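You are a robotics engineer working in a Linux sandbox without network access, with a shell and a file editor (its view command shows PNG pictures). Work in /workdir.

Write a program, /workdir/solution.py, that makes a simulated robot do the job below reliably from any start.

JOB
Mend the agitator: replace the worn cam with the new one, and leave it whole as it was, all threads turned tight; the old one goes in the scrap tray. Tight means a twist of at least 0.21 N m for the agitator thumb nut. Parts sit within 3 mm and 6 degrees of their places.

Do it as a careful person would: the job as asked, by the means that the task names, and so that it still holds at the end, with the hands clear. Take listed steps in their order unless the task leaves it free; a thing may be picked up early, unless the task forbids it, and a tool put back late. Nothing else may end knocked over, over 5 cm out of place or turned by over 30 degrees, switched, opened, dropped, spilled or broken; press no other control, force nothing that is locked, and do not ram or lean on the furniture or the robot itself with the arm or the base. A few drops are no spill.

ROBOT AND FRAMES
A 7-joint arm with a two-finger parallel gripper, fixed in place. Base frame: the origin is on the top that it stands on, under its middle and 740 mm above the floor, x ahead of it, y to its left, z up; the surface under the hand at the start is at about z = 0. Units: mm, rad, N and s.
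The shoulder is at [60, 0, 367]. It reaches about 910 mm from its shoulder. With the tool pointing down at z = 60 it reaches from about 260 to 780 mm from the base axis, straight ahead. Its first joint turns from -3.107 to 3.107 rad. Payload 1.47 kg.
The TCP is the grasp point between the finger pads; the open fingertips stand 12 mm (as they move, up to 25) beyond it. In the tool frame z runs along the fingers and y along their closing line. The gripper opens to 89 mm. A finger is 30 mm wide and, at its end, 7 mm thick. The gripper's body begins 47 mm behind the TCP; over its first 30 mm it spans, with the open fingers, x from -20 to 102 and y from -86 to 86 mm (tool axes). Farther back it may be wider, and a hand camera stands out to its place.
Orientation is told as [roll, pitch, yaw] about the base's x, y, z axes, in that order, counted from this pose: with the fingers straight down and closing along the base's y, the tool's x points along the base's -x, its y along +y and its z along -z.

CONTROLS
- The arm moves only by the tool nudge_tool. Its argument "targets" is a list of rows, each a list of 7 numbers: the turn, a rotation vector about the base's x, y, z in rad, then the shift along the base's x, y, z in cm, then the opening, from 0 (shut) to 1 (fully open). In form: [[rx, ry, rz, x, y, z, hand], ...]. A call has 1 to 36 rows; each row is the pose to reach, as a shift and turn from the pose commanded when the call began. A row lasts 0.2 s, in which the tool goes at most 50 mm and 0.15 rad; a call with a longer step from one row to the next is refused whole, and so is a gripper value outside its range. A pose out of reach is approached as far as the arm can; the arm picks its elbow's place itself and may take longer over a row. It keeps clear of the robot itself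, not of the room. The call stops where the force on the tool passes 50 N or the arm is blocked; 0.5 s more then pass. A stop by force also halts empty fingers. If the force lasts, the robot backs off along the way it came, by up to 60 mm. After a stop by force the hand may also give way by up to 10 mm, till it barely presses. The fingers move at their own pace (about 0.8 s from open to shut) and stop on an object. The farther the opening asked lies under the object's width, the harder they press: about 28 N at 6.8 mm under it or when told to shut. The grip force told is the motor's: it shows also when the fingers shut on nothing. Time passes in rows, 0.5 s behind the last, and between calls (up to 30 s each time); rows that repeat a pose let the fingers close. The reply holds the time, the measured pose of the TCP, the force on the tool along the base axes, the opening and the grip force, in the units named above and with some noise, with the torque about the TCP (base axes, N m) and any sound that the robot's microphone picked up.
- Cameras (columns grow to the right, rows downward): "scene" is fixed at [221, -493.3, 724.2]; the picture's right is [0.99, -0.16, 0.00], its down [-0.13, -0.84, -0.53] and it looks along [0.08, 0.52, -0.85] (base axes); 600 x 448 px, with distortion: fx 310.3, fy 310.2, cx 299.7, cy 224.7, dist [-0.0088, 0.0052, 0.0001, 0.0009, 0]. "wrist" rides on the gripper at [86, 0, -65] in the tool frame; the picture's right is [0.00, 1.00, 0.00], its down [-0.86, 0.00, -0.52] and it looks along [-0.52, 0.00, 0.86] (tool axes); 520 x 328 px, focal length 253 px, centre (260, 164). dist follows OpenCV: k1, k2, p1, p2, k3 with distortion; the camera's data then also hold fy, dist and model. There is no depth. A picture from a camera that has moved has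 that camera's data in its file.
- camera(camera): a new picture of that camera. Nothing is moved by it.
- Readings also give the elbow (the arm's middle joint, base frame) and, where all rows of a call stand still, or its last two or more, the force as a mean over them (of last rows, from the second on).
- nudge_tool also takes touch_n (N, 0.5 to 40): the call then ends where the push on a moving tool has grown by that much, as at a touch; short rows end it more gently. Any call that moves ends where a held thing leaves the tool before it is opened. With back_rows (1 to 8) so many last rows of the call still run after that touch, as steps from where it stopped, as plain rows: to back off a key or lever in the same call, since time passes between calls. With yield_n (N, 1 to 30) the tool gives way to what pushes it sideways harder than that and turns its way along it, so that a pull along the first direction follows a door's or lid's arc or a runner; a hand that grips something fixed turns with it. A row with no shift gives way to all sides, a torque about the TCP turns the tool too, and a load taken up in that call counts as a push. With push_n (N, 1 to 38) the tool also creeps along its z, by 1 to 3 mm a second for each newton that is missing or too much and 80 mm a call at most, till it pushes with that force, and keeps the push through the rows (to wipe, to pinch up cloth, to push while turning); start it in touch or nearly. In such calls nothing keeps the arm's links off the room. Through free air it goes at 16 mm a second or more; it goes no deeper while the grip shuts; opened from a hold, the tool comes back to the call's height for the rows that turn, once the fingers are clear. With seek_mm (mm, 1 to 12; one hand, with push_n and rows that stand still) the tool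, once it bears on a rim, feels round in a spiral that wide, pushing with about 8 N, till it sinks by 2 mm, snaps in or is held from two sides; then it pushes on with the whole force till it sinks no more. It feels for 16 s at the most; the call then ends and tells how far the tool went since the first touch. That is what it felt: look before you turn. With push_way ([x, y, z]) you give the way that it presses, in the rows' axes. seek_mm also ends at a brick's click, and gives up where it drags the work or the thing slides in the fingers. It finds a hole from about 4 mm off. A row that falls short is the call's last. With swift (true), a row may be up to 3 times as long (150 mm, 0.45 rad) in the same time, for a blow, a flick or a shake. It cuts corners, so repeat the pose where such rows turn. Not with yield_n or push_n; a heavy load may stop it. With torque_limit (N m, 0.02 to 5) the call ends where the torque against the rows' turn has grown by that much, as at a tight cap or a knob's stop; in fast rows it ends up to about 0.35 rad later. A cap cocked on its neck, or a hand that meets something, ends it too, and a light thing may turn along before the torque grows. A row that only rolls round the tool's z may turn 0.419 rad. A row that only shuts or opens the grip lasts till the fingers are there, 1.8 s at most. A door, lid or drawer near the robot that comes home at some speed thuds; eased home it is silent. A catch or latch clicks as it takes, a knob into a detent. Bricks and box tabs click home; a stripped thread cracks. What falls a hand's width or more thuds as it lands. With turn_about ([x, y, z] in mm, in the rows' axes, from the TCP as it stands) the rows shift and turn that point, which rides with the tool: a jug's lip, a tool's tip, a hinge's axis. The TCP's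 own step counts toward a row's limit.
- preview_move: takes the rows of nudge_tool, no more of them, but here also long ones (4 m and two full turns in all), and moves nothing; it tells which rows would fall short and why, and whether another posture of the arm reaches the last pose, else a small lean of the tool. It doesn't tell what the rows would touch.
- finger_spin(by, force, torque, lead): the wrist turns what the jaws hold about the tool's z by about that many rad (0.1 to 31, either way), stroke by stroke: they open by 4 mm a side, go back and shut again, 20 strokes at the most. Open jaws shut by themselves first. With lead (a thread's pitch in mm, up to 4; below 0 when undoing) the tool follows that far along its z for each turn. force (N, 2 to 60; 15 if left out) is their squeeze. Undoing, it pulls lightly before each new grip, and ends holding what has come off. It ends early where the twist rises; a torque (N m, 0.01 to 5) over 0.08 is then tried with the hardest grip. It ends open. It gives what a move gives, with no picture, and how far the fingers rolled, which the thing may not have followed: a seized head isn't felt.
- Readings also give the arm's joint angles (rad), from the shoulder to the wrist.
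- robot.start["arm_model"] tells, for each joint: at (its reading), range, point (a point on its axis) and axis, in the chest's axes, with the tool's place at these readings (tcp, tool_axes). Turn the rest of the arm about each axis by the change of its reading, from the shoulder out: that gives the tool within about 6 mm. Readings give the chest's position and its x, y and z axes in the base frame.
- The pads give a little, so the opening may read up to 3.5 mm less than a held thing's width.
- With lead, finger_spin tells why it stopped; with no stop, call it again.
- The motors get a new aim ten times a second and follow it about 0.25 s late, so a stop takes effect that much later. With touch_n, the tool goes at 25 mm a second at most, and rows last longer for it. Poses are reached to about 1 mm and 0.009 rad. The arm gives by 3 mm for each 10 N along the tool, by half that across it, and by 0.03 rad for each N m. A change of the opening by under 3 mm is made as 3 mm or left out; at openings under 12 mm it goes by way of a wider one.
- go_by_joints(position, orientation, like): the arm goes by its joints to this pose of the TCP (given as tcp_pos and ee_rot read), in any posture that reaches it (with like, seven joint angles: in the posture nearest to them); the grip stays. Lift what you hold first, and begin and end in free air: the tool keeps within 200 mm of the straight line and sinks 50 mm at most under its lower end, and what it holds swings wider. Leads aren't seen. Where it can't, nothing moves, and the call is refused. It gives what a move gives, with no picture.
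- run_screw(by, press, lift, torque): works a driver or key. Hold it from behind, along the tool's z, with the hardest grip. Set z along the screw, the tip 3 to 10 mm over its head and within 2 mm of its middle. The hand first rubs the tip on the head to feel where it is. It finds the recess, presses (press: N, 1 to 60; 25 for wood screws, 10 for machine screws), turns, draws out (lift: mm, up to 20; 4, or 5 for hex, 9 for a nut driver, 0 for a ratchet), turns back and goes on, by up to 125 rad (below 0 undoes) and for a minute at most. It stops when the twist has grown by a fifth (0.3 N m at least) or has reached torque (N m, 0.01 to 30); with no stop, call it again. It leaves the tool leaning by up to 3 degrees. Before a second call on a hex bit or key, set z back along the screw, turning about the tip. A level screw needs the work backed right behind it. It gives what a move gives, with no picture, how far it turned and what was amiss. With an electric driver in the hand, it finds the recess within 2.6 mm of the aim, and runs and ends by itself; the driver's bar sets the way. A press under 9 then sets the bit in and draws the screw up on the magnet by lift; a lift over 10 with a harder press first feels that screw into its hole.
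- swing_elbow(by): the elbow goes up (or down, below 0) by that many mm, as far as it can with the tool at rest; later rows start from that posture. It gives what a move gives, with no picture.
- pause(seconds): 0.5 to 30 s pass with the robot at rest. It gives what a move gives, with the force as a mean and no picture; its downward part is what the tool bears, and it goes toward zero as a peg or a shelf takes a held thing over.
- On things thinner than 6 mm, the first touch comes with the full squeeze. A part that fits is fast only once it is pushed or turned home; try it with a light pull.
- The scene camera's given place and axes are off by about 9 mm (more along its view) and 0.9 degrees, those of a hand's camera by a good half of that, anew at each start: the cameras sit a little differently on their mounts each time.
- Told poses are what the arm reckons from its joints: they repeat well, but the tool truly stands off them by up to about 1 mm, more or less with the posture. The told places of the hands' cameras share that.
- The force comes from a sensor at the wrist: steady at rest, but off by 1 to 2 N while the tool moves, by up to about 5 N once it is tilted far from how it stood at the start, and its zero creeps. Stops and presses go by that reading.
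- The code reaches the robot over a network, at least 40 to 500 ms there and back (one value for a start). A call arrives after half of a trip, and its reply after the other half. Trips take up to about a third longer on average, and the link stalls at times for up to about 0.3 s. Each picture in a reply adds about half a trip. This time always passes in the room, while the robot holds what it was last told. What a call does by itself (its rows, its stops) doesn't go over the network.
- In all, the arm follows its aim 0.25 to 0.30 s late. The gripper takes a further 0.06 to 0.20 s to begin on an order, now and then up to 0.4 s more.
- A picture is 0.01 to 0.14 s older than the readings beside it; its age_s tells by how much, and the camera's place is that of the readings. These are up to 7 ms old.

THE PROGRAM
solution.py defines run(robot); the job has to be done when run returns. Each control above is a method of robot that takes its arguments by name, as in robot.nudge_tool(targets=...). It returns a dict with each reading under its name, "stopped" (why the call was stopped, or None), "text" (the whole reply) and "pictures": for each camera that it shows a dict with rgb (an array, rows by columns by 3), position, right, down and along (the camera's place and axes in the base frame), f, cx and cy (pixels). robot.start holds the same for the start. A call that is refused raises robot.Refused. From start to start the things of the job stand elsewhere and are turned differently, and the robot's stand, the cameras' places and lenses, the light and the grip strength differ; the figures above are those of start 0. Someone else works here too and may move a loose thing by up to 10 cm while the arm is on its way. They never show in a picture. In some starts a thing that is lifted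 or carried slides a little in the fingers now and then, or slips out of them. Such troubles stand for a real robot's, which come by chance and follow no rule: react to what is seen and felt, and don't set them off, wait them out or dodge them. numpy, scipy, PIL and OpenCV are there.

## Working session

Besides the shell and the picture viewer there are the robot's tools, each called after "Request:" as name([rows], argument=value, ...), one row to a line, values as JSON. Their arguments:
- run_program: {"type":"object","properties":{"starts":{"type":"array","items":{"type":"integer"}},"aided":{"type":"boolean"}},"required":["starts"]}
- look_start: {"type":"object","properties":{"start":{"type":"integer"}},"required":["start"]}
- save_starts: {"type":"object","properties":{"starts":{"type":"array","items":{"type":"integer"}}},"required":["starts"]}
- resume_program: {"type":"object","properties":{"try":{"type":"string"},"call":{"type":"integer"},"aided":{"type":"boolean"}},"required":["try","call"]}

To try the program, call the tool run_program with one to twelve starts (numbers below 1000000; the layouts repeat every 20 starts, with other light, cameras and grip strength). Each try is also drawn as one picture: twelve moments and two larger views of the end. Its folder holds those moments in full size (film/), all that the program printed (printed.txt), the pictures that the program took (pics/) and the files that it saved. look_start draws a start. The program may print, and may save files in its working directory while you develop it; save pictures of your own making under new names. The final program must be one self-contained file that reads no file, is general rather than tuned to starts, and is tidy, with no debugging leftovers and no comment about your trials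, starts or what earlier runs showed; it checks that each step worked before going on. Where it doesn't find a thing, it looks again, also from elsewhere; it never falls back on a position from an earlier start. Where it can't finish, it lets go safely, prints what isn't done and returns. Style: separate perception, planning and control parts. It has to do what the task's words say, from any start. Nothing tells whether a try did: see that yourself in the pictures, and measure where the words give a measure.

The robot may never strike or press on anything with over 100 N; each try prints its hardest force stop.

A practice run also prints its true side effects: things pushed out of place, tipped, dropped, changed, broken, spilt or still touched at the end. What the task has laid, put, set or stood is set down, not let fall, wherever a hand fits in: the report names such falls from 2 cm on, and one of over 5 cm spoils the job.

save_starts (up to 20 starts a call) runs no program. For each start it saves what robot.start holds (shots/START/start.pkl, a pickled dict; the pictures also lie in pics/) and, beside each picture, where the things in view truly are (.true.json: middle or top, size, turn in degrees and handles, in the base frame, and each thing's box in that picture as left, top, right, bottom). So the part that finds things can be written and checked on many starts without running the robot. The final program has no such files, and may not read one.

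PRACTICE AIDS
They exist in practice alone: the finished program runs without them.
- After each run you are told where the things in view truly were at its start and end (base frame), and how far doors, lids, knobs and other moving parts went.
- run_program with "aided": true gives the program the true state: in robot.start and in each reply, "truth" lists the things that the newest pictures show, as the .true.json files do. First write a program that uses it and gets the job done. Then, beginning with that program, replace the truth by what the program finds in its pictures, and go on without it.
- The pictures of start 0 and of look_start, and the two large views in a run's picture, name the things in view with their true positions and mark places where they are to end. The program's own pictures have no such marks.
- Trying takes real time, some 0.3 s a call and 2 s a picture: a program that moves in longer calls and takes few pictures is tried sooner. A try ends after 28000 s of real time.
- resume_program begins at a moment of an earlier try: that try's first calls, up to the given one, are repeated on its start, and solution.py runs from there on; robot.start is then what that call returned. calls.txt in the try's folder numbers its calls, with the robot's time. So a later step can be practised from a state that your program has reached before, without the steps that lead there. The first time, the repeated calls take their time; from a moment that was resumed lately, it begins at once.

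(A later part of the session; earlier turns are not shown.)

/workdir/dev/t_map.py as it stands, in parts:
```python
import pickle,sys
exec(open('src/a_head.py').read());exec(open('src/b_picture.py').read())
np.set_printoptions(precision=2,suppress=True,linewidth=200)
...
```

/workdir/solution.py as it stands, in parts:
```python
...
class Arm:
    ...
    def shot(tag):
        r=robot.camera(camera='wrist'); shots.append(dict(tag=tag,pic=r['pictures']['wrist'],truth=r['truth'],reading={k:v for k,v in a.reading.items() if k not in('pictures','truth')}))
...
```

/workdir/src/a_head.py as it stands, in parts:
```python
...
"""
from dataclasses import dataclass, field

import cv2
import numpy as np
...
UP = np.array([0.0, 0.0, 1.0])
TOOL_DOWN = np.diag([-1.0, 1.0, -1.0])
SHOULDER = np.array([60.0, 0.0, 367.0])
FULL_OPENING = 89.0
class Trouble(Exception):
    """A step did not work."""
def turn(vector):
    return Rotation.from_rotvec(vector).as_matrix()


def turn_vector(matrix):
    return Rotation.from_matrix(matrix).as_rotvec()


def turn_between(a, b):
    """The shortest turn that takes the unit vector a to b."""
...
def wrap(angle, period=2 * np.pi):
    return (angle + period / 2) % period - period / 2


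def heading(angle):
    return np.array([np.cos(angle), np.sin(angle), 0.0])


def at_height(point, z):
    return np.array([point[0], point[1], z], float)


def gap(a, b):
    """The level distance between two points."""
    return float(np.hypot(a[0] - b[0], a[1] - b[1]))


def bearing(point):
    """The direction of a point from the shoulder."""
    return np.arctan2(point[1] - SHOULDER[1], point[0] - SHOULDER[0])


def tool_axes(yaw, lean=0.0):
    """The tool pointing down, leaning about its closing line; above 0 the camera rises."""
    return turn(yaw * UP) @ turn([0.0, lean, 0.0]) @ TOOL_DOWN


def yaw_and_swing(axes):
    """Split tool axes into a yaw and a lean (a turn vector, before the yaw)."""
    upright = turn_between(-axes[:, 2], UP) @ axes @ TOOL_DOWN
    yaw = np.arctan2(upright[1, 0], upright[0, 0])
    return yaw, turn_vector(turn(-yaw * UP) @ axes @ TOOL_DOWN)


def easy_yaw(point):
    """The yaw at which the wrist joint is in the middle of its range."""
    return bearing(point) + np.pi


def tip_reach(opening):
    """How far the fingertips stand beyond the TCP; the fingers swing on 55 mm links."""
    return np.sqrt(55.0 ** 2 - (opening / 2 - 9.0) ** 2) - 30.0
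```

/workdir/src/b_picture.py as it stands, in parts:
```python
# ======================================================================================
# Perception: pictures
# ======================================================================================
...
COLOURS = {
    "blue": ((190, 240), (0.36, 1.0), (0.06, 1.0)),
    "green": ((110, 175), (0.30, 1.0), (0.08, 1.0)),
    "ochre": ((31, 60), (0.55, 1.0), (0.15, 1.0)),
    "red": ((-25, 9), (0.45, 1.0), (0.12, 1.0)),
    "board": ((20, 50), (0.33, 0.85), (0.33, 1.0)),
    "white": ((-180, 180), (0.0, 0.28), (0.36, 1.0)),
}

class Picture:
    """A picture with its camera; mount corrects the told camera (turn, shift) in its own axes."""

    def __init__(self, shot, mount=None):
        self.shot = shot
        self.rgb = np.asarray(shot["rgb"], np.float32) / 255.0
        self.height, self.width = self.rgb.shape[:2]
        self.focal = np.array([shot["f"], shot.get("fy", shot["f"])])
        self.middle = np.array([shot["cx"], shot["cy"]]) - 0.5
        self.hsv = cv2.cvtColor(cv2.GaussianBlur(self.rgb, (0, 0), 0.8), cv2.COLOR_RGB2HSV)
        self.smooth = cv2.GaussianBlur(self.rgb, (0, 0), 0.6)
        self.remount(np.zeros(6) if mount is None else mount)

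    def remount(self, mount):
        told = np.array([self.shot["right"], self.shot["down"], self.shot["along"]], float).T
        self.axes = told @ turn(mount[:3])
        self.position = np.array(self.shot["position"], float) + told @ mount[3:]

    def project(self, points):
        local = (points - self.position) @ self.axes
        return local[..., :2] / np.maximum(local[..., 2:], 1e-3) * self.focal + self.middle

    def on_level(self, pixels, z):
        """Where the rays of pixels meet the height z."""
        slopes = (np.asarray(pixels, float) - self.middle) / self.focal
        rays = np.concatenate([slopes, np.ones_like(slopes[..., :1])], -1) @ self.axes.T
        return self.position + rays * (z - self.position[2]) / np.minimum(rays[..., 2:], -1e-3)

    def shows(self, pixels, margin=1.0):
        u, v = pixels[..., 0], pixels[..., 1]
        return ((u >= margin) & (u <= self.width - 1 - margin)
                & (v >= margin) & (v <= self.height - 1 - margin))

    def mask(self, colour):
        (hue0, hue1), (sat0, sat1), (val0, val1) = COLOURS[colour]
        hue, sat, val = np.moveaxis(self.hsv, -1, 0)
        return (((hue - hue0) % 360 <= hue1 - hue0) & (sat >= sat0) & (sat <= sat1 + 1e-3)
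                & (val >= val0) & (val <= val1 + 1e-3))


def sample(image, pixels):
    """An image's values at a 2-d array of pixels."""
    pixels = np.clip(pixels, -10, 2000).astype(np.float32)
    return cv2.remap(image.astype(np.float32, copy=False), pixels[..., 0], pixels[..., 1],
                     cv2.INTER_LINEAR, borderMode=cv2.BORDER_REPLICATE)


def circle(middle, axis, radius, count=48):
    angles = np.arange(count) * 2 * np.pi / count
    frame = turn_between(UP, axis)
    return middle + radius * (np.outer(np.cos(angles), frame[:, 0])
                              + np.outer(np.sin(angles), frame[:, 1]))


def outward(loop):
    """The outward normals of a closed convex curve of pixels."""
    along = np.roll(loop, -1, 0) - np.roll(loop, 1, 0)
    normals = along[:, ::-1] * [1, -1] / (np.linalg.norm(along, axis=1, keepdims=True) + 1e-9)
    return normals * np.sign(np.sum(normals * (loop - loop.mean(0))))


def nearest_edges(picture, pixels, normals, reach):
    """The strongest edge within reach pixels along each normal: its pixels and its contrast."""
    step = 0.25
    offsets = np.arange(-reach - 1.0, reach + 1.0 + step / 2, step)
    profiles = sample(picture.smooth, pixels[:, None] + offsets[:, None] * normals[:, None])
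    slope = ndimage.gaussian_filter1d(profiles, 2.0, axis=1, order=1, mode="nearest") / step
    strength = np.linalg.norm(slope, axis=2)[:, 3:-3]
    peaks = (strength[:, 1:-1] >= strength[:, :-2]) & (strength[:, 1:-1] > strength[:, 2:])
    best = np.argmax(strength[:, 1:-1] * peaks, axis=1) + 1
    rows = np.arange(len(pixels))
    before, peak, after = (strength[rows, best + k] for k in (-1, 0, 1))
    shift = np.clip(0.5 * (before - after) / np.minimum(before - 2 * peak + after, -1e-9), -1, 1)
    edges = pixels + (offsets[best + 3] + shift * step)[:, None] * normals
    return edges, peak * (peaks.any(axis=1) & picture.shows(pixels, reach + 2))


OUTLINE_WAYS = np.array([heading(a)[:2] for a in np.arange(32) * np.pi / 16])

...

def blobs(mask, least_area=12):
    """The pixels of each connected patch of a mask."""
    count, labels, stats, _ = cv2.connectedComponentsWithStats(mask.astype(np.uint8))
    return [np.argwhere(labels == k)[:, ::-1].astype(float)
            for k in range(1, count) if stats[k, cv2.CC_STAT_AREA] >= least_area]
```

View /workdir/dev/v.png

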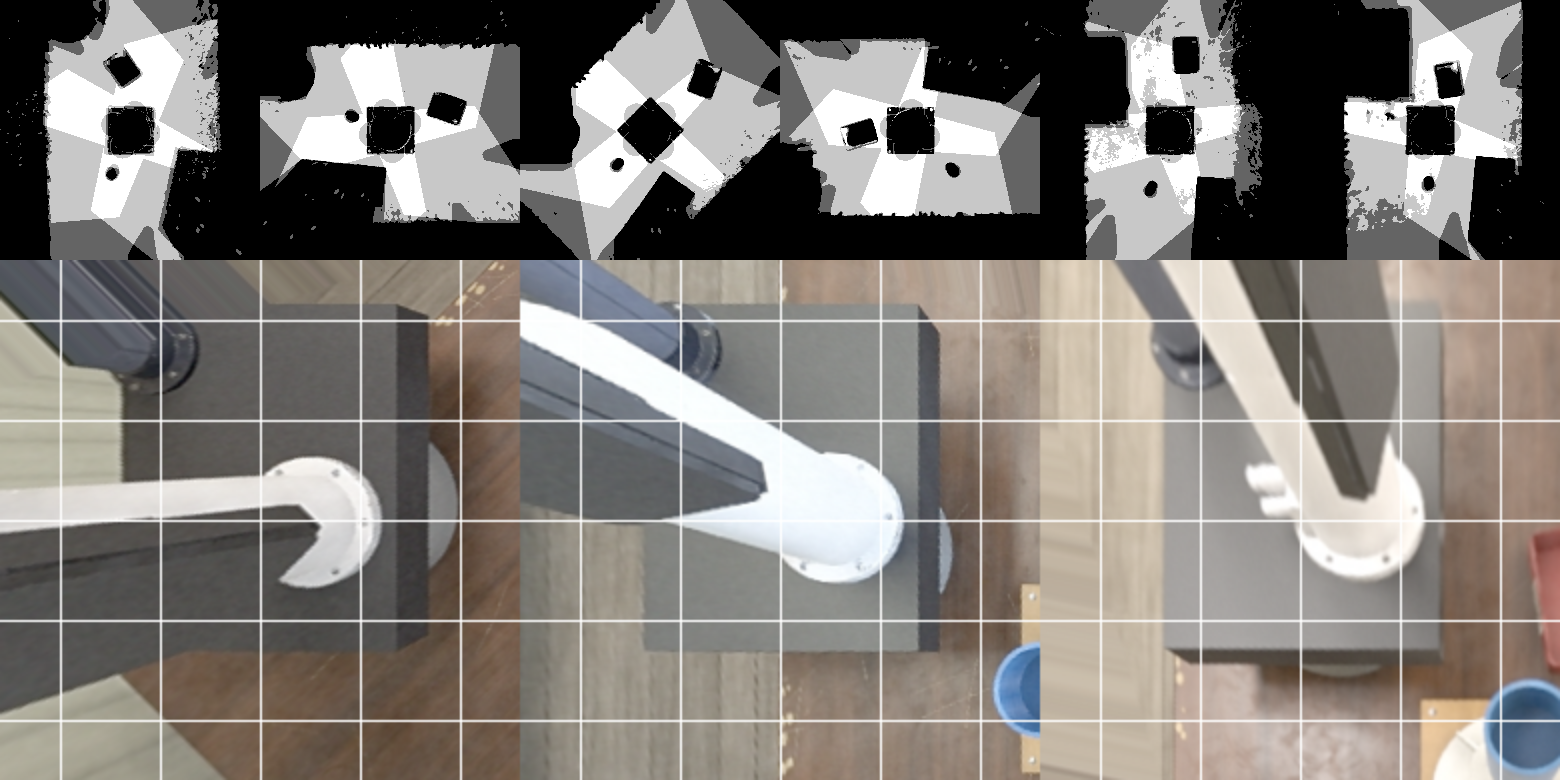

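```bash
cd /workdir && cat > src/a2_parts.py <<'E'
# ======================================================================================
# The things of the job
# ======================================================================================

@dataclass(frozen=True)
class Part:
    """A round part of the agitator."""
    name: str
    colour: str
    height: float
    radius: float        # of its top
    foot_radius: float
    hole: float          # radius of its bore
    width: float         # what the jaws read on it
    depth: float         # how far the fingertips go down its side
    seat: float          # height of its foot on the agitator


CUP = Part("softener cup", "blue", 76.0, 29.0, 29.0, 25.9, 58.0, 33.0, 176.0)
NUT = Part("thumb nut", "steel", 14.0, 15.7, 15.7, 4.3, 30.5, 12.0, 199.0)
SEAL = Part("seal", "black", 9.0, 18.5, 18.5, 4.6, 35.5, 7.5, 190.0)
WORN_CAM = Part("worn cam", "ochre", 34.0, 21.7, 19.5, 8.7, 42.0, 12.0, 156.0)
NEW_CAM = Part("new cam", "green", 34.0, 21.7, 19.5, 8.7, 42.0, 12.0, 156.0)

BOARD_HALF, BOARD_TOP = 115.0, 16.0
SKIRT_RADIUS, SKIRT_EDGE = 100.0, 20.0
AUGER_RADIUS, AUGER_FOOT, AUGER_TOP = 48.0, 86.0, 176.0
STUD_TOP = 206.5
PITCH = 1.25
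KNURL = np.pi / 5             # the grip on a knurled rim repeats after this turn
TRAY_HALF, TRAY_FLOOR, TRAY_RIM = np.array([80.0, 60.0]), 4.0, 30.0


@dataclass
class Pose:
    """Where a part is: its middle, and its axis from foot to top."""
    middle: np.ndarray
    axis: np.ndarray = field(default_factory=UP.copy)

    @property
    def tilt(self):
        return float(np.arccos(np.clip(self.axis[2], -1, 1)))

    def into(self, position, axes):
        return Pose((self.middle - position) @ axes, self.axis @ axes)

    def out_of(self, position, axes):
        return Pose(position + axes @ self.middle, axes @ self.axis)


def standing(part, place, floor):
    return Pose(at_height(place, floor + part.height / 2))


@dataclass
class Plate:
    """Where the agitator's board or the tray stands."""
    middle: np.ndarray
    yaw: float

    def local(self, points):
        return (np.asarray(points)[..., :2] - self.middle[:2]) @ turn(self.yaw * UP)[:2, :2]

    def covers(self, points, half):
        return np.all(np.abs(self.local(points)) <= half, axis=-1)


def circle(middle, axis, radius, count=48):
    angles = np.arange(count) * 2 * np.pi / count
    frame = turn_between(UP, axis)
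    return middle + radius * (np.outer(np.cos(angles), frame[:, 0])
                              + np.outer(np.sin(angles), frame[:, 1]))


def outline(part, pose, count=24):
    """Points on the rims of a part's top and foot."""
    half = pose.axis * part.height / 2
    return np.vstack([circle(pose.middle + half, pose.axis, part.radius, count),
                      circle(pose.middle - half, pose.axis, part.foot_radius, count)])


def box(xs, ys, zs, step):
    """Points that fill a box."""
    sides = [np.linspace(a, b, int(np.ceil(abs(b - a) / step)) + 1) for a, b in (xs, ys, zs)]
    return np.stack(np.meshgrid(*sides), -1).reshape(-1, 3)


def finger_boxes(opening):
    """The fingers and their knuckles, in the tool frame."""
    half = opening / 2
    return [shape for side in (-1, 1) for shape in (
        box((-15, 15), (side * half, side * (half + 11)), (-20, tip_reach(opening)), 8),
        box((-18, 18), (side * half, side * (half + 42)), (-75, -18), 12))]


E
python3 - <<'E'
s=open('src/b_picture.py').read()
s=s[:s.index("OUTLINE_WAYS")]+s[s.index("def blobs"):]
s=s[:s.index("def circle")]+s[s.index("def outward"):]
s=s[:s.index("def outward")]+s[s.index("def nearest_edges"):]
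a=s.index("class Picture"); b=s.index("    def remount")
s=s[:a]+'''class Picture:
    """A picture with its camera.

    mount corrects the told camera by a turn and a shift in its own axes, gains balance its
    white, and hidden marks the pixels that the hand covers.
    """

    def __init__(self, shot, mount=(0.0,) * 6, gains=(1.0,) * 3):
        self.shot = shot
        self.height, self.width = shot["rgb"].shape[:2]
        self.focal = np.array([shot["f"], shot.get("fy", shot["f"])])
        self.middle = np.array([shot["cx"], shot["cy"]]) - 0.5
        self.hidden = np.zeros((self.height, self.width), np.uint8)
        self.remount(np.asarray(mount))
        self.rebalance(gains)

    def rebalance(self, gains):
        rgb = (np.asarray(self.shot["rgb"]) / 255.0 * gains).astype(np.float32)
        self.smooth = cv2.GaussianBlur(rgb, (0, 0), 0.6)
        self.hsv = cv2.cvtColor(cv2.GaussianBlur(rgb, (0, 0), 1.0), cv2.COLOR_RGB2HSV)

    @cached_property
    def grain(self):
        """The doubled direction of the colour gradient, as long as 1 at a clear edge."""
        across, down = (cv2.Sobel(self.smooth, -1, *order, scale=1 / 8) for order in ((1, 0), (0, 1)))
        uu, vv, uv = (cv2.GaussianBlur((a * b).sum(axis=2), (0, 0), 0.7)
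                      for a, b in ((across, across), (down, down), (across, down)))
        noise = max(4 * float(np.median(uu + vv)), 1.5e-4)
        return np.stack([uu - vv, 2 * uv], -1) / (uu + vv + noise)[..., None]

'''+s[b:]
s=s.replace('''    def mask(self, colour):''','''    def sees(self, pixels):
        return self.shows(pixels) & (sample(self.hidden, pixels) < 0.5)

    def hide(self, points):
        """Mark what lies behind a convex thing as hidden."""
        points = points[(points - self.position) @ self.axes[:, 2] > 20]
        cv2.fillConvexPoly(self.hidden, cv2.convexHull(self.project(points).astype(np.int32)), 1)

    def mask(self, colour):''')
a=s.index("def sample"); b=s.index("def nearest_edges")
s=s[:a]+'''def sample(image, pixels):
    """An image's values at an array of pixels."""
    flat = np.clip(pixels, -10, 2000).astype(np.float32).reshape(-1, 2)
    rows = np.resize(flat, (len(flat) // 1000 + 1, 1000, 2))
    values = cv2.remap(image.astype(np.float32, copy=False), rows, None, cv2.INTER_LINEAR,
                       borderMode=cv2.BORDER_REPLICATE)
    return values.reshape(-1, *image.shape[2:])[:len(flat)].reshape(pixels.shape[:-1] + image.shape[2:])


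'''+s[b:]
s=s.replace('''    "white":''','''    "black": ((-180, 180), (0.0, 0.30), (0.0, 0.40)),
    "steel": ((-180, 180), (0.0, 0.36), (0.12, 2.0)),
    "white":''').replace("(0.06, 1.0)),","(0.06, 2.0)),").replace("(0.08, 1.0)),","(0.08, 2.0)),").replace("(0.15, 1.0)),","(0.15, 2.0)),").replace("(0.12, 1.0)),","(0.12, 2.0)),").replace("(0.33, 1.0)),","(0.33, 2.0)),").replace("(0.36, 1.0)),","(0.36, 2.0)),").replace(" + 1e-3)",")")
open('src/b_picture.py','w').write(s)
s=open('src/a_head.py').read()
s=s.replace("from dataclasses import dataclass, field\n","from dataclasses import dataclass, field\nfrom functools import cached_property\n")
open('src/a_head.py','w').write(s)
E
cat > src/c_find.py <<'E'
# ======================================================================================
# Perception: things
# ======================================================================================

@dataclass
class Rims:
    """Points on the round edges of a thing, from its middle, with the faces that meet there."""
    points: np.ndarray
    tangents: np.ndarray
    faces: np.ndarray
    walls: np.ndarray

    @classmethod
    def round(cls, axis, edges, count):
        """edges: (radius, height over the middle, end: +1 top or -1 foot, is it an outer edge)."""
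        radial = circle(np.zeros(3), axis, 1.0, count)
        rows = []
        for radius, height, end, outer in edges:
            spokes = radial if radius > 10 else radial[::2]
            face = np.tile(axis * end, (len(spokes), 1))
            rows.append([spokes * radius + axis * height, np.cross(axis, spokes), face,
                         spokes if outer else face])
        return cls(*(np.vstack(column) for column in zip(*rows)))

    @classmethod
    def of(cls, part, axis, count=48):
        half = part.height / 2
        return cls.round(axis, [(part.radius, half, 1, True), (part.hole, half, 1, False),
                                (part.foot_radius, -half, -1, True), (part.hole, -half, -1, False)], count)

    def facing(self, picture, middle):
        """The points of which a face is turned to the camera."""
        sight = picture.position - middle - self.points
        sight /= np.linalg.norm(sight, axis=1, keepdims=True)
        keep = (np.sum(sight * self.faces, 1) > 0.15) | (np.sum(sight * self.walls, 1) > 0.25)
        return Rims(self.points[keep], self.tangents[keep], self.faces[keep], self.walls[keep])

    def drawn(self, picture, middles):
        """The pixels and the normals of the rims, for one middle or an array of them."""
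        points = np.asarray(middles)[..., None, :] + self.points
        pixels = picture.project(points)
        along = picture.project(points + 0.1 * self.tangents) - pixels
        return pixels, along[..., ::-1] * [1, -1] / (np.linalg.norm(along, axis=-1, keepdims=True) + 1e-12)


def rim_scores(picture, rims, middles):
    """How well the picture's edges run along the rims, from 0 to 1, for each of many middles."""
    rims = rims.facing(picture, middles.mean(axis=0))
    scores = []
    for chunk in np.array_split(middles, len(middles) // 4000 + 1):
        pixels, normals = rims.drawn(picture, chunk)
        grain = sample(picture.grain, pixels)
        u, v = normals[..., 0], normals[..., 1]
        agreement = grain[..., 0] * (u * u - v * v) + grain[..., 1] * 2 * u * v
        scores.append((agreement * picture.shows(pixels)).mean(axis=1))
    return np.concatenate(scores)


def rim_edges(picture, rims, middle, reach):
    """Pair the rim points with the edges near them: points, edge pixels, normals."""
    rims = rims.facing(picture, middle)
    pixels, normals = rims.drawn(picture, middle)
    edges, contrast = nearest_edges(picture, pixels, normals, reach)
    clear = contrast > 0.012
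    return rims.points[clear], edges[clear], normals[clear]


def grid_around(middle, reach, step):
    return middle + box((-reach, reach), (-reach, reach), (0, 0), step)


def colour_share(picture, colour, points):
    """The share of the points (the last axis but one) that are seen to have a colour."""
    pixels = picture.project(points)
    return (sample(picture.mask(colour), pixels) * picture.shows(pixels)).mean(axis=-1)


def spot_agitator(pictures):
    """The rough place of the whole agitator: a blue cup over a white skirt on a wooden board."""
    places = box((-900, 900), (-900, 900), (0, 0), 8)
    cup = np.vstack([circle(z * UP, UP, 18, 4) for z in (190, 215, 240)])
    skirt = circle(35 * UP, UP, 75, 10)
    board = circle(BOARD_TOP * UP, UP, 110, 12)
    total, best = np.zeros(len(places)), np.zeros(len(places))
    for picture in pictures:
        blue, white, wood = (colour_share(picture, colour, places[:, None] + points)
                             for colour, points in (("blue", cup), ("white", skirt), ("board", board)))
        score = (blue + 0.1) * (white + 0.1) * (wood + 0.1)
        total += score
        best = np.maximum(best, score)
    k = np.argmax(total)
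    return places[k] if best[k] > 0.15 else None


def calibrate(views, guess):
    """The hand camera's mount and the agitator's axis, from views of the cup and the skirt.

    The far views come first: they bring the mount near enough to find the cup in the near ones.
    """
    top = CUP.seat + CUP.height
    cup = [(CUP.radius, top, 1, True), (CUP.hole, top, 1, False)]
    skirt = [(SKIRT_RADIUS, SKIRT_EDGE, 1, True)]
    all_rims = Rims.round(UP, cup + skirt + [(CUP.radius, CUP.seat, -1, True)], 72)
    spread = np.array([0.01, 0.01, 0.01, 6.0, 6.0, 6.0, 30.0, 30.0])
    start = np.r_[np.zeros(6), guess[:2]]

    def solve(state, pairs, scale):
        def misfit(trial):
            for view in views:
                view.remount(trial[:6])
            axis = at_height(trial[6:], 0)
            return np.concatenate([np.sum((view.project(axis + points) - pixels) * normals, axis=1)
                                   for view, points, pixels, normals in pairs] + [(trial - start) / spread])
        fit = least_squares(misfit, state, x_scale=spread, loss="cauchy", f_scale=scale)
        return fit.x, float(np.median(np.abs(misfit(fit.x))))

    def search(view, edges, state, reach):
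        rims = Rims.round(UP, edges, 36)
        places = grid_around(at_height(state[6:], 0), reach, reach / 36)
        return (view, rims.points, *rims.drawn(view, places[np.argmax(rim_scores(view, rims, places))]))

    state, error = start, np.inf
    far = [view for view in views if view.position[2] > top + 170]
    for stage, reach in ((far, 54.0), (views, 18.0)):
        state, _ = solve(state, [search(view, edges, state, reach) for view in stage for edges in (cup, skirt)], 3.0)
        for pixels in (2.5, 1.5):
            axis = at_height(state[6:], 0)
            state, error = solve(state, [(view, *rim_edges(view, all_rims, axis, pixels)) for view in stage], 0.4)
    return (state[:6], at_height(state[6:], 0)) if error < 0.4 else None


def white_gains(views, axis):
    """Colour gains that make the agitator's skirt a warm white."""
    seen = []
    for view in views:
        pixels = view.project(circle(at_height(axis, 35), UP, 80))
        seen.append(sample(np.asarray(view.shot["rgb"]), pixels)[view.shows(pixels)])
    white = np.median(np.vstack(seen), axis=0)
    return white.mean() / white * [1.02, 1.01, 0.97]


def board_yaw(views, axis):
    """The turn of the square board, within a quarter turn."""
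    edge = np.array([turn(k * np.pi / 2 * UP) @ [BOARD_HALF, along, 0.0]
                     for k in range(4) for along in np.linspace(-108, 108, 19)])
    yaws = np.radians(np.arange(-45.0, 45.0))
    score = np.zeros(len(yaws))
    for scale, sign in ((0.96, 1), (1.06, -1)):
        points = at_height(axis, BOARD_TOP) + np.array([edge @ turn(-yaw * UP) for yaw in yaws]) * scale
        score += sign * sum(colour_share(view, "board", points) for view in views)
    return float(yaws[np.argmax(ndimage.gaussian_filter1d(score, 1.5, mode="wrap"))])


def bare_top(views, axis, cells):
    """Which cells are seen to be bare table: those as brown as the top around the board."""
    distance = np.linalg.norm(cells - axis, axis=-1)
    bare = np.zeros(distance.shape, bool)
    for view in views:
        pixels = view.project(cells)
        seen = view.sees(pixels)
        near = seen & (distance > 170) & (distance < 260)
        if not near.any():
            continue
        rgb = sample(cv2.GaussianBlur(view.smooth, (0, 0), 1.5), pixels)
        hue = wrap(cv2.cvtColor(rgb, cv2.COLOR_RGB2HSV)[..., 0], 360)
        hue -= np.median(hue[near])
        redness = rgb[..., 0] - rgb[..., 1]
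        redness /= max(np.median(redness[near]), 1e-3)
        bare |= seen & (hue > -60) & (hue < 10) & (redness > 0.45) & (redness < 2.2)
    labels, _ = ndimage.label(ndimage.binary_opening(ndimage.binary_closing(bare), iterations=2))
    return labels == np.bincount(labels[(distance < 260) & (labels > 0)], minlength=1).argmax()


def find_tray(picture):
    """The red tray and whether all of it is in view, or None."""
    patches = blobs(ndimage.binary_opening(picture.mask("red"), iterations=2), 150)
    best = None
    for pixels in patches:
        points = picture.on_level(pixels, TRAY_RIM - 6)[:, :2]
        (x, y), sides, degrees = cv2.minAreaRect(points.astype(np.float32))
        if min(sides) < 35 or max(sides) > 220 or gap((x, y), picture.position) > 700:
            continue
        yaw = np.radians(degrees) + (np.pi / 2 if sides[1] > sides[0] else 0.0)
        error = np.abs(np.sort(sides)[::-1] - 2 * TRAY_HALF).max()
        if best is None or error < best[0]:
            best = error, Plate(np.array([x, y, 0.0]), yaw)
    return best and (best[1], best[0] < 16)


def part_scores(picture, part, middles, axis):
    """How much it looks as if a part were at each of many middles, by its rims and its top's colour."""
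    top = circle(axis * part.height / 2, axis, (part.radius + part.hole) / 2, 12)
    colour = colour_share(picture, part.colour, middles[:, None] + top)
    scores = np.zeros(len(middles))
    likely = colour > 0.15
    if likely.any():
        edges = rim_scores(picture, Rims.of(part, axis, 32), middles[likely])
        scores[likely] = edges * (0.6 + 0.4 * np.minimum(colour[likely] / 0.6, 1))
    return scores


def find_standing(picture, part, guess, reach):
    """The part, standing as high as guess does and within reach of it, or None."""
    step = np.linalg.norm(guess.middle - picture.position) / picture.focal[0] * 1.3
    middles = grid_around(guess.middle, reach, step)
    rough = middles[np.argmax(part_scores(picture, part, middles, guess.axis))]
    middles = grid_around(rough, 2 * step, step / 3)
    scores = part_scores(picture, part, middles, guess.axis)
    return Pose(middles[np.argmax(scores)], guess.axis) if scores.max() > 0.45 else None


def fit_pose(pictures, part, guess, freedom, frame=np.eye(3), start=None):
    """Fit a part's rims to the edges in the pictures.

    freedom: how far it may lie from guess, along and about the three axes of frame.
    """
    freedom = np.asarray(freedom, float)
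    state = np.zeros(6)
    if start is not None:
        state = np.r_[(start.middle - guess.middle) @ frame,
                      turn_vector(turn_between(guess.axis, start.axis)) @ frame]

    def posed(trial):
        return Pose(guess.middle + frame @ trial[:3], turn(frame @ trial[3:]) @ guess.axis)

    for reach in (2.0, 1.25):
        pose = posed(state)
        pairs = [(picture, *rim_edges(picture, Rims.of(part, pose.axis), pose.middle, reach))
                 for picture in pictures]

        def misfit(trial, pose=pose, pairs=pairs):
            moved = posed(trial)
            swing = turn_between(pose.axis, moved.axis)
            errors = np.concatenate([np.sum((picture.project(moved.middle + points @ swing.T) - pixels) * normals, 1)
                                     for picture, points, pixels, normals in pairs])
            return np.r_[1.5 * errors / np.sqrt(np.sqrt(1 + (errors / 0.3) ** 2)), trial / freedom]

        state = least_squares(misfit, state, x_scale=[1, 1, 1, 0.02, 0.02, 0.02]).x
    return posed(state)


def find_in_hand(picture, part, expected, axes):
    """A held part that may have slid or swung between the pads, or None if it is not seen there."""
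    shifts = box((-12, 12), (0, 0), (-8, 14), 0.6) @ axes.T
    best = 0.0, None
    for swing in np.radians(np.arange(-30, 31, 3)):
        axis = turn(axes[:, 1] * swing) @ expected.axis
        scores = rim_scores(picture, Rims.of(part, axis, 32), expected.middle + shifts) - 0.1 * abs(swing)
        if scores.max() > best[0]:
            best = scores.max(), Pose(expected.middle + shifts[np.argmax(scores)], axis)
    if best[0] < 0.35:
        return None
    return fit_pose([picture], part, expected, (3, 0.4, 4, 0.005, 0.1, 0.005), axes, best[1])


def dog_turn(picture, pose):
    """The direction of a cam's four dogs, within a quarter turn; they are duller than its body."""
    angles = bearing(SHOULDER + picture.position - pose.middle) + np.radians(np.arange(-44.5, 45))
    spokes = np.array([heading(angle) for angle in angles])
    points = np.array([pose.middle + 18.0 * spokes + rise * UP for rise in (-10, -8, -6, -4)])
    dullness = -sample(picture.hsv[..., 1], picture.project(points)).mean(axis=0)
    return float(np.angle(np.sum(dullness * np.exp(4j * angles))) / 4)


E
cat > src/d_plan.py <<'E'
# ======================================================================================
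# Planning
# ======================================================================================

CELL = 5.0
TALL = 270.0                  # taken for whatever is neither bare table nor a known thing
WRIST_PLAY = 2.2              # how far the wrist turns from its middle
HAND_BODY = np.vstack([box((-45, 45), (-55, 55), (-250, -50), 25),
                       box((-80, -45), (-25, 25), (-140, -85), 20),
                       box((60, 104), (-22, 22), (-95, -47), 12)])


def in_reach(position, axes):
    """Whether the arm reaches a tool pose without being stretched or folded up."""
    flange = position - 247.0 * axes[:, 2] - SHOULDER
    across = flange - (flange @ axes[:, 2]) * axes[:, 2]
    wrist = flange - 76.0 * across / np.linalg.norm(across)
    return np.linalg.norm(wrist) < 640.0 and np.hypot(*flange[:2]) > 216.0


def within_reach(position, axes):
    """The nearest position, toward or away from the robot, that is in reach."""
    away = heading(bearing(position)) * (5.0 if gap(position, SHOULDER) < 450 else -5.0)
    tries = (position + k * away for k in range(120))
    return next((point for point in tries if in_reach(point, axes)), position)


def upright_axes(grip, yaw):
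    """The tool's axes at which a held part stands upright."""
    return turn(yaw * UP) @ turn_between(TOOL_DOWN @ grip.axis, UP) @ TOOL_DOWN


def yaws_at(place, phase=None, period=KNURL, play=WRIST_PLAY):
    """The yaws in step with phase that the wrist allows at a place, the easiest first."""
    easy = easy_yaw(place)
    first = 0.0 if phase is None else wrap(phase - easy, period)
    rolls = [first + k * period for k in range(-12, 13) if abs(first + k * period) <= play]
    return [easy + roll for roll in sorted(rolls or [first], key=abs)]


def grasp_position(part, pose, axes):
    """The TCP at which the fingers hold a standing part by its top, no deeper than its depth."""
    reach = tip_reach(part.width)
    tips = pose.middle + UP * (part.height / 2 - part.depth)
    pad = min(part.depth / 2, 8.0)
    corner_drop = 15.0 * abs(axes[2, 0]) + pad * abs(axes[2, 2])
    if part.height > 2 * part.depth and pose.middle[2] < AUGER_FOOT:
        corner_drop = pad
    return tips + UP * corner_drop - axes[:, 2] * (reach - pad)


class Bench:
    """What is known of the table and the things on it."""

    def __init__(self, board):
        self.board = board
        self.tray = None
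        self.poses = {}
        self.corner = board.middle[:2] - 750.0
        steps = np.arange(301) * CELL
        x, y = np.meshgrid(self.corner[0] + steps, self.corner[1] + steps, indexing="ij")
        self.cells = np.stack([x, y, np.zeros_like(x)], -1)
        self.stand = (np.abs(x) < 140) & (y > -133) & (y < 219)
        self.table = np.ones(x.shape, bool)

    def set_table(self, bare):
        """The table is what was seen bare, with the low things that stood on it then."""
        table = bare | self.board.covers(self.cells, BOARD_HALF + 25)
        table |= ndimage.binary_dilation(self.stand, iterations=12) & (self.cells[..., 0] > 0)
        if self.tray:
            table |= self.tray.covers(self.cells, TRAY_HALF + 25)
        labels, _ = ndimage.label(~table)
        self.table = table | (np.bincount(labels.ravel())[labels] * CELL ** 2 < 100.0 ** 2)

    def distances(self, place):
        return np.linalg.norm(self.cells[..., :2] - place[:2], axis=-1)

    def lookup(self, grid, points):
        index = np.clip(np.round((points[..., :2] - self.corner) / CELL).astype(int), 0, len(grid) - 1)
        return grid[index[..., 0], index[..., 1]]

    def floor(self, place):
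        """The height at which a part stands at a place."""
        if self.board.covers(place, BOARD_HALF):
            return BOARD_TOP
        return TRAY_FLOOR if self.tray and self.tray.covers(place, TRAY_HALF) else 0.0

    def heights(self, without=None):
        """The height of what stands on each cell."""
        heights = np.where(self.table, 0.0, TALL)
        heights[self.stand] = 100.0
        heights[self.distances(SHOULDER) < 85] = SHOULDER[2]
        heights[self.board.covers(self.cells, BOARD_HALF)] = BOARD_TOP
        radius = self.distances(self.board.middle)
        skirt = np.interp(radius, [AUGER_RADIUS, SKIRT_RADIUS], [AUGER_FOOT, 40.0], AUGER_TOP, 0.0)
        heights = np.maximum(heights, np.where(radius < 10, STUD_TOP, skirt))
        if self.tray:
            heights[self.tray.covers(self.cells, TRAY_HALF + 2)] = TRAY_RIM
            heights[self.tray.covers(self.cells, TRAY_HALF - 5)] = TRAY_FLOOR
        for part, pose in self.poses.items():
            if part is not without:
                rims = outline(part, pose)
                near = self.distances(pose.middle) < max(gap(point, pose.middle) for point in rims) + 2
                heights[near] = np.maximum(heights[near], rims[:, 2].max())
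        return heights

    def crowding(self, without, opening):
        """A function that tells how near the hand comes to things: 0 is roomy, from 100 on it may touch."""
        heights = self.heights(without)
        grown = [(ndimage.maximum_filter(heights, cells), cost) for cells, cost in ((3, 100.0), (7, 3.0), (13, 1.0))]
        hand = np.vstack(finger_boxes(opening) + [HAND_BODY])

        def cost(position, axes):
            points = position + hand @ axes.T
            return sum(weight * (1 + inside.mean() * 10) for grid, weight in grown
                       if (inside := self.lookup(grid, points) > points[:, 2]).any())
        return cost

    def travel_height(self, start, goal, held, hang):
        """The TCP's height at which the hand, and what hangs that far under it, pass over everything."""
        heights = self.heights(held)
        heights[self.stand] = 100.0
        way = np.linspace(start, goal, 60)
        under = self.lookup(ndimage.maximum_filter(heights, 29), way).max() + hang + 20.0
        around = self.lookup(ndimage.maximum_filter(heights, 47), way).max() - 20.0
        return max(under, around)

    def parking_spots(self, part, avoid=()):
        """Free places on the table for a part, as (cost, place), the best first."""
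        heights = self.heights(part)
        room = ndimage.distance_transform_edt(heights == 0) * CELL
        headroom = ndimage.distance_transform_edt(heights < 45) * CELL
        reach = self.distances(SHOULDER)
        cost = (self.distances(self.board.middle) + 3 * np.maximum(0, 75 - room) + 2 * np.maximum(0, 125 - headroom)
                + np.maximum(0, np.abs(reach - 470) - 110)) / 100
        cost[(room < part.radius + 22) | (reach < 290) | (reach > 665)] = np.inf
        for place in avoid:
            cost[self.distances(place) < 70] = np.inf
        spots = []
        while len(spots) < 12 and np.isfinite(cost.min()):
            best = np.unravel_index(np.argmin(cost), cost.shape)
            spots.append((cost[best], self.cells[best]))
            cost[self.distances(self.cells[best]) < 35] = np.inf
        return spots

    def tray_spots(self):
        """Places in the tray, as (cost, place); its middle is best."""
        offsets = box((-44, 44), (-26, 26), (0, 0), 9)
        middle = at_height(self.tray.middle, TRAY_FLOOR)
        return [(np.linalg.norm(offset / [44, 26, 1]), middle + turn(self.tray.yaw * UP) @ offset)
                for offset in offsets]

    def plan_put(self, part, grip, spots, yaw_now):
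        """The best (place, TCP, axes) to set a held part down upright on one of the spots, or None."""
        crowding = self.crowding(part, part.width + 12)
        plans = []
        for cost, place in spots:
            for yaw in yaws_at(place, period=np.pi / 10, play=2.0):
                axes = upright_axes(grip, yaw)
                position = standing(part, place, place[2]).middle - axes @ grip.middle
                if in_reach(position, axes) and in_reach(position + 60 * UP, axes):
                    effort = 0.3 * abs(yaw - easy_yaw(place)) + 0.2 * abs(wrap(yaw - yaw_now))
                    plans.append((cost + effort + crowding(position + 4 * UP, axes), place, position, axes))
        best = min(plans, key=lambda plan: plan[0], default=None)
        return best[1:] if best and best[0] < 100 else None

    def plan_grasp(self, part, pose, phase=None, least_lean=0.0):
        """The best (axes, opening) to take a standing part; the tool leans only where it must."""
        plans = []
        for spare in (26.0, 12.0):
            opening = min(part.width + spare, FULL_OPENING)
            crowding = self.crowding(part, opening)
            for lean in np.arange(least_lean, 0.8, 0.1):
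                for yaw in yaws_at(pose.middle, phase if lean == 0 else None, play=2.0):
                    axes = tool_axes(yaw, lean)
                    position = grasp_position(part, pose, axes)
                    if in_reach(position, axes) and in_reach(position + 60 * UP, axes):
                        effort = 0.3 * abs(yaw - easy_yaw(pose.middle)) + (lean > 0) * (8 + 10 * lean) - spare / 10
                        plans.append((effort + crowding(position, axes), axes, opening))
        best = min(plans, key=lambda plan: plan[0], default=None)
        return best and best[1:]

    def lean_for_tray(self):
        """The least lean of the tool at which it reaches well into the tray."""
        pose = standing(WORN_CAM, self.tray.middle - 15 * heading(bearing(self.tray.middle)), TRAY_FLOOR)
        if gap(pose.middle, SHOULDER) < 500:
            return 0.0
        for lean in np.arange(0.0, 0.7, 0.1):
            axes = tool_axes(easy_yaw(pose.middle), lean)
            if in_reach(grasp_position(WORN_CAM, pose, axes), axes):
                return float(lean)
        return 0.7


E
cat > src/e_arm.py <<'E'
# ======================================================================================
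# Control: the arm
# ======================================================================================

class Dropped(Trouble):
    """The held part has left the fingers."""


class Arm:
    """Moves the tool, and keeps track of the pose that was last commanded (the aim)."""

    def __init__(self, robot):
        self.robot = robot
        self.reading = robot.start
        self.opening = FULL_OPENING
        self.load = None          # the width of the part that is being carried
        self.heard = ""
        self.aim_here()

    @property
    def position(self):
        return np.array(self.reading["tcp_pos"], float)

    @property
    def axes(self):
        return Rotation.from_euler("xyz", self.reading["ee_rot"]).as_matrix() @ TOOL_DOWN

    @property
    def yaw(self):
        return yaw_and_swing(self.axes)[0]

    @property
    def roll(self):
        """How far the wrist is turned from its middle."""
        joint = self.reading["joint angles"][6]
        return wrap(yaw_and_swing(self.aim_axes)[0] - easy_yaw(self.aim) + joint) - joint

    @property
    def width(self):
        return self.reading["grip_width"]

    @property
    def force(self):
        return np.array(self.reading.get("mean force", self.reading["force"]), float)

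    def aim_here(self):
        self.aim, self.aim_axes = self.position, self.axes

    def take_reply(self, reply):
        self.reading = reply
        self.heard += f" {reply.get('heard', '')}".rstrip()
        if self.load is not None and self.width < self.load - 4.0:
            self.load = None
            self.aim_here()
            raise Dropped("a part slipped out of the fingers")

    def send(self, steps, **options):
        """Run rows of (turn, shift) from the aim; tell whether the call was stopped."""
        rows = [[*map(float, spin), *map(float, shift / 10), self.opening / FULL_OPENING] for spin, shift in steps]
        reply = self.robot.nudge_tool(targets=rows, **options)
        self.aim, self.aim_axes = self.aim + steps[-1][1], turn(steps[-1][0]) @ self.aim_axes
        self.take_reply(reply)
        if reply["stopped"] or "out of reach" in reply["text"]:
            self.aim_here()
        return bool(reply["stopped"])

    def path(self, position, axes, step):
        """Poses from the aim to a goal that keep off the robot's column and the wrist's stop."""
        (yaw0, swing0), (yaw1, swing1) = yaw_and_swing(self.aim_axes), yaw_and_swing(axes)
        sweep = wrap(yaw1 - easy_yaw(position)) - self.roll + bearing(position) - bearing(self.aim)
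        closest = min(gap(self.aim, SHOULDER), gap(position, SHOULDER), 300.0)

        def point(share):
            straight = self.aim + (position - self.aim) * share
            return straight + heading(bearing(straight)) * max(0.0, closest - gap(straight, SHOULDER))

        length = 20 * np.linalg.norm(np.diff([point(k / 20) for k in range(21)], axis=0), axis=1).max()
        count = int(np.ceil(max(length / step, np.hypot(sweep, np.linalg.norm(swing1 - swing0)) / 0.125, 1)))
        return [(point(share), turn((yaw0 + sweep * share) * UP) @ turn(swing0 + (swing1 - swing0) * share) @ TOOL_DOWN)
                for share in np.arange(1, count + 1) / count]

    def move(self, position, axes=None, step=40.0):
        """Go through free air to a pose."""
        poses = self.path(position, self.aim_axes if axes is None else axes, step)
        for first in range(0, len(poses), 22):
            if self.send([(turn_vector(axes @ self.aim_axes.T), point - self.aim) for point, axes in poses[first:first + 22]]):
                raise Trouble(f"the arm was stopped ({self.reading['stopped']})")
        self.aim = self.aim + 0.5 * (self.position - self.aim)
        self.aim_axes = turn(0.5 * turn_vector(self.axes @ self.aim_axes.T)) @ self.aim_axes

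    def rise(self, height, step=40.0):
        self.move(self.aim + height * UP, step=step)

    def shift(self, shift, still=0):
        """One small step from the aim, with rows at rest after it."""
        return self.send([(np.zeros(3), np.asarray(shift, float))] * (1 + still))

    def settle(self, position, axes, tolerance=0.35):
        """Go to a pose and correct it by the readings."""
        self.move(position, axes, step=25.0)
        for _ in range(5):
            error, twist = position - self.position, turn_vector(axes @ self.axes.T)
            if np.hypot(*error[:2]) < tolerance and abs(error[2]) < 1.0 and np.linalg.norm(twist) < 0.01:
                return
            self.send([(0.7 * twist, 0.8 * error)])
        if np.linalg.norm(position - self.position) > 3.0:
            raise Trouble("the arm does not reach its aim")

    def lower(self, z, step=1.0, touch=3.0):
        """Go straight down to a height or to a touch; tell whether there was a touch."""
        drop = z - self.position[2]
        count = int(np.clip(np.ceil(abs(drop) / step), 1, 36))
        return self.send([(np.zeros(3), UP * drop * (k + 1) / count) for k in range(count)], touch_n=touch)

    def push(self, force, rows=4, **options):
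        """Press down with a force, then take the load off again; give the height that was reached."""
        self.send([(np.zeros(3), np.zeros(3))] * rows, push_n=force, **options)
        reached = self.position[2]
        self.relax()
        return reached

    def relax(self):
        """Let the aim come up till the tool no longer presses."""
        for _ in range(4):
            if self.reading["force"][2] < 2.0:
                break
            self.shift(0.33 * self.reading["force"][2] * UP)
        self.aim_here()

    def screw(self, angle, about, step, **options):
        """Turn about an upright axis and follow a right-hand thread; tell whether it was stopped."""
        count = int(np.ceil(abs(angle) / step))
        arm = at_height(self.position - about, 0)
        angles = angle * np.arange(1, count + 1) / count
        return self.send([(a * UP, turn(a * UP) @ arm - arm + UP * PITCH * a / (2 * np.pi)) for a in angles], **options)

    def jaws(self, opening):
        """Drive the fingers to an opening; give the width at which they stand."""
        self.load = None
        self.opening = float(np.clip(opening, 0.0, FULL_OPENING))
        self.shift(np.zeros(3), still=1)
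        return self.width

    def straighten(self):
        """Bring the elbow into the upright plane through the tool, if the robot finds a way."""
        joints = self.reading["joint angles"]
        if abs(joints[2]) < 0.3:
            return
        like = [float(bearing(self.position)), joints[1], 0.0, joints[3], 0.0, joints[5], float(-self.roll)]
        try:
            self.take_reply(self.robot.go_by_joints(position=self.reading["tcp_pos"],
                                                    orientation=self.reading["ee_rot"], like=like))
        except self.robot.Refused:
            return
        self.aim_here()


E
cat > src/f_job.py <<'E'
# ======================================================================================
# Control: handling parts
# ======================================================================================

CAMERA_IN_TOOL = np.array([87.0, 0.0, -65.0])
SQUEEZE = 8.0                 # the opening asked lies this far under a part's width
ATTEMPTS = 6


class Handler:
    """Looks at parts, takes them, carries them and sets them down."""

    def __init__(self, robot):
        self.robot = robot
        self.arm = Arm(robot)
        self.mount, self.gains = np.zeros(6), np.ones(3)
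        self.bench = None
        self.held = None          # the part in the fingers
        self.grip = None          # its pose in the tool frame
        self.grip_yaws = {}       # the yaw at which each part was let go

    # ---- looking ----

    def look(self):
        arm = self.arm
        picture = Picture(self.robot.camera(camera="wrist")["pictures"]["wrist"], self.mount, self.gains)
        shapes = finger_boxes(arm.width) + ([outline(self.held, self.grip)] if self.held else [])
        for shape in shapes:
            picture.hide(arm.position + shape @ arm.axes.T)
        return picture

    def look_at(self, place, height, axes=None):
        """A picture with a place in its upper half, clear of the fingers."""
        axes = tool_axes(easy_yaw(place)) if axes is None else axes
        ahead = heading(yaw_and_swing(axes)[0])
        camera = axes @ CAMERA_IN_TOOL
        slope = np.tan(0.3 - np.arcsin(axes[2, 0]))
        position = at_height(place - camera - ahead * slope * (height + camera[2] - place[2]), height)
        self.travel(within_reach(position, axes), axes)
        return self.look()

    def survey(self):
        """Find the agitator, calibrate the hand camera on it and map the table around it."""
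        arm = self.arm
        pictures = [Picture(shot) for shot in self.robot.start["pictures"].values()]
        lookouts = iter(sorted((-1.3, -0.65, 0.0, 0.65, 1.3), key=lambda way: abs(way - bearing(arm.position))))
        while True:
            guess = spot_agitator(pictures)
            if guess is not None:
                views = self.circle_around(guess)
                found = calibrate(views, guess)
                if found:
                    break
            way = next(lookouts, None)
            if way is None:
                raise Trouble("the agitator was not found")
            position = at_height(SHOULDER + 420 * heading(way), 460.0)
            arm.move(at_height(arm.aim, 420.0))
            arm.move(position, tool_axes(easy_yaw(position), 0.45))
            pictures = [self.look(), Picture(self.robot.camera(camera="scene")["pictures"]["scene"])]
        self.mount, axis = found
        self.gains = white_gains(views, axis)
        for view in views:
            view.remount(self.mount)
            view.rebalance(self.gains)
        self.bench = bench = Bench(Plate(axis, board_yaw(views, axis)))
        trays = sorted(filter(None, map(find_tray, views)), key=lambda tray: not tray[1])
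        bench.tray = trays[0][0] if trays else None
        bench.set_table(bare_top(views, axis, bench.cells))
        for part in (WORN_CAM, SEAL, NUT, CUP):
            bench.poses[part] = standing(part, axis, part.seat)
        for view in views:
            for pixels in blobs(view.mask("green"), 40):
                pose = find_standing(view, NEW_CAM, standing(NEW_CAM, view.on_level(pixels.mean(0), 25), 0), 25)
                if pose is not None and bench.lookup(bench.table, pose.middle):
                    bench.poses[NEW_CAM] = pose

    def circle_around(self, place):
        """Pictures all round from high over a place, then from close over the cup."""
        arm = self.arm
        side = np.sign(arm.roll) or 1.0
        views = []
        for roll, aside, height in ((2.2, 0, 420), (0.75, 0, 420), (-0.75, 0, 420), (-2.2, 0, 420),
                                    (-1.8, 0, 295), (1.8, 0, 295), (0, -35, 295), (0, 35, 295)):
            axes = tool_axes(easy_yaw(place) + side * roll)
            arm.move(within_reach(at_height(place, height) + aside * axes[:, 1], axes), axes)
            if roll == 0.75:
                arm.straighten()
            arm.shift(np.zeros(3))
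            views.append(self.look())
        return views

    def find_tray(self):
        """Look at the tray till all of it is seen."""
        for _ in range(4):
            lean = 0.3 if gap(self.bench.tray.middle, SHOULDER) > 600 else 0.0
            found = find_tray(self.look_at(self.bench.tray.middle, 340.0, tool_axes(easy_yaw(self.bench.tray.middle), lean)))
            if found:
                self.bench.tray = found[0]
                if found[1]:
                    return
        raise Trouble("the scrap tray was not found")

    def search(self, part):
        raise Trouble(f"the {part.name} was not found")

    def check_grip(self):
        """Measure the held part anew, if it has moved between the fingers."""
        arm, picture = self.arm, self.look()
        expected = self.grip.out_of(arm.position, arm.axes)
        seen = find_in_hand(picture, self.held, expected, arm.axes)
        if seen is None:
            raise Trouble(f"the {self.held.name} is not seen in the fingers")
        tops = [pose.middle + pose.axis * self.held.height / 2 for pose in (expected, seen)]
        if np.linalg.norm(np.subtract(*picture.project(np.array(tops)))) > 0.8 or seen.axis @ expected.axis < np.cos(0.04):
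            self.grip = seen.into(arm.position, arm.axes)
        return picture

    # ---- moving ----

    def travel(self, position, axes):
        """Go to a pose over everything that is in the way."""
        arm = self.arm
        hang = 35.0 + (self.held.height - self.held.depth if self.held else 0.0)
        height = self.bench.travel_height(arm.aim, position, self.held, hang)
        if gap(arm.aim, position) > 25:
            if arm.aim[2] < height - 5:
                arm.move(within_reach(at_height(arm.aim, height), arm.aim_axes))
            if position[2] < height - 5:
                arm.move(within_reach(at_height(position, height), axes), axes)
        arm.move(position, axes)

    def close_on(self, part, pose):
        """Shut the fingers on a part that stands at pose, and note how it sits in them."""
        arm = self.arm
        width = arm.jaws(part.width - SQUEEZE)
        if not -3.0 < width - part.width < 4.0:
            arm.jaws(part.width + 20)
            raise Trouble(f"the fingers missed the {part.name}")
        self.note_grip(part, pose)

    def note_grip(self, part, pose):
        arm = self.arm
        centred = pose.into(arm.position, arm.axes)
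        centred.middle[1] = 0.0
        picture = self.look()
        guess = centred.out_of(arm.position, arm.axes)
        seen = fit_pose([picture], part, guess, (2, 2, 0.1, 0.004, 0.004, 0.004), start=find_standing(picture, part, guess, 4.0))
        self.held, self.grip = part, seen.into(arm.position, arm.axes)
        arm.load = arm.width

    def let_go(self, spare=12.0):
        arm, part = self.arm, self.held
        self.bench.poses[part] = self.grip.out_of(arm.position, arm.axes)
        self.grip_yaws[part] = arm.yaw
        self.held = None
        arm.jaws(arm.width + spare)

    def pick_up(self, part, least_lean=0.0):
        """Take a part from the table; it is looked at twice on the way down, as it may have been moved."""
        arm, bench = self.arm, self.bench
        for _ in range(ATTEMPTS):
            if part not in bench.poses:
                self.search(part)
            pose = bench.poses[part]
            plan = bench.plan_grasp(part, pose, self.grip_yaws.get(part), least_lean)
            if plan is None:
                raise Trouble(f"the {part.name} is out of reach")
            axes, opening = plan
            far = self.look_at(pose.middle, pose.middle[2] + part.height / 2 + 110.0, axes)
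            seen = find_standing(far, part, pose, 60.0)
            if seen is None:
                del bench.poses[part]
                continue
            bench.poses[part] = seen
            if gap(seen.middle, pose.middle) > 12:
                continue
            arm.opening = opening
            arm.move(grasp_position(part, seen, axes) + (part.depth + 12) * UP, axes)
            arm.shift(np.zeros(3))
            near = self.look()
            if find_standing(near, part, seen, 3.0) is None:
                continue
            bench.poses[part] = pose = fit_pose([far, near], part, seen, (3, 3, 1, 0.004, 0.004, 0.004))
            position = grasp_position(part, pose, axes)
            arm.settle(position + (part.depth + 4) * UP, axes, 0.5)
            if arm.lower(position[2], 2.5) and arm.position[2] > position[2] + 2:
                arm.rise(40.0)
                continue
            self.close_on(part, pose)
            return
        raise Trouble(f"the {part.name} could not be picked up")

    def set_down(self, place, axes):
        """Lower the held part on to a place; tell whether it stands there and was let go."""
        arm, part = self.arm, self.held
        goal = standing(part, place, place[2]).middle
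        self.travel(goal + 45 * UP - axes @ self.grip.middle, axes)
        self.check_grip()
        axes = upright_axes(self.grip, yaw_and_swing(axes)[0])
        position = goal - axes @ self.grip.middle
        arm.move(position + 40 * UP, axes)
        touched = arm.lower(position[2] + 5, 5.0, 4.0) or arm.lower(position[2] - 5)
        if not touched or arm.position[2] > position[2] + 7:
            arm.rise(40.0)
            return False
        self.let_go()
        self.bench.poses[part] = standing(part, self.bench.poses[part].middle, place[2])
        arm.rise(part.depth + 25, 20.0)
        return True

    def park(self):
        """Set the held part down on a free piece of the table."""
        blocked = []
        for _ in range(ATTEMPTS):
            plan = self.bench.plan_put(self.held, self.grip, self.bench.parking_spots(self.held, blocked), self.arm.yaw)
            if plan is None:
                break
            if self.set_down(plan[0], plan[2]):
                return
            blocked.append(plan[0])
        raise Trouble(f"there is no room to set the {self.held.name} down")


# ======================================================================================
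# Control: the job
# ======================================================================================

STROKE = 6 * KNURL
TIGHT = 0.30                  # N m; the job asks for 0.21


class Mender(Handler):
    """The steps of the repair."""

    def __init__(self, robot):
        super().__init__(robot)
        self.flats = None         # a yaw at which the jaws sit squarely on the nut's knurl
        self.home_yaws = {}       # the yaw at which each part came off
        self.thread = 0.0         # how far the nut was turned while it still held
        self.dogs = 0.0

    @property
    def axis(self):
        return self.bench.board.middle

    def reach_over(self, part, axes):
        """Bring the open fingers round a part on the agitator."""
        arm = self.arm
        position = grasp_position(part, self.bench.poses[part], axes)
        arm.opening = min(part.width + 24, FULL_OPENING)
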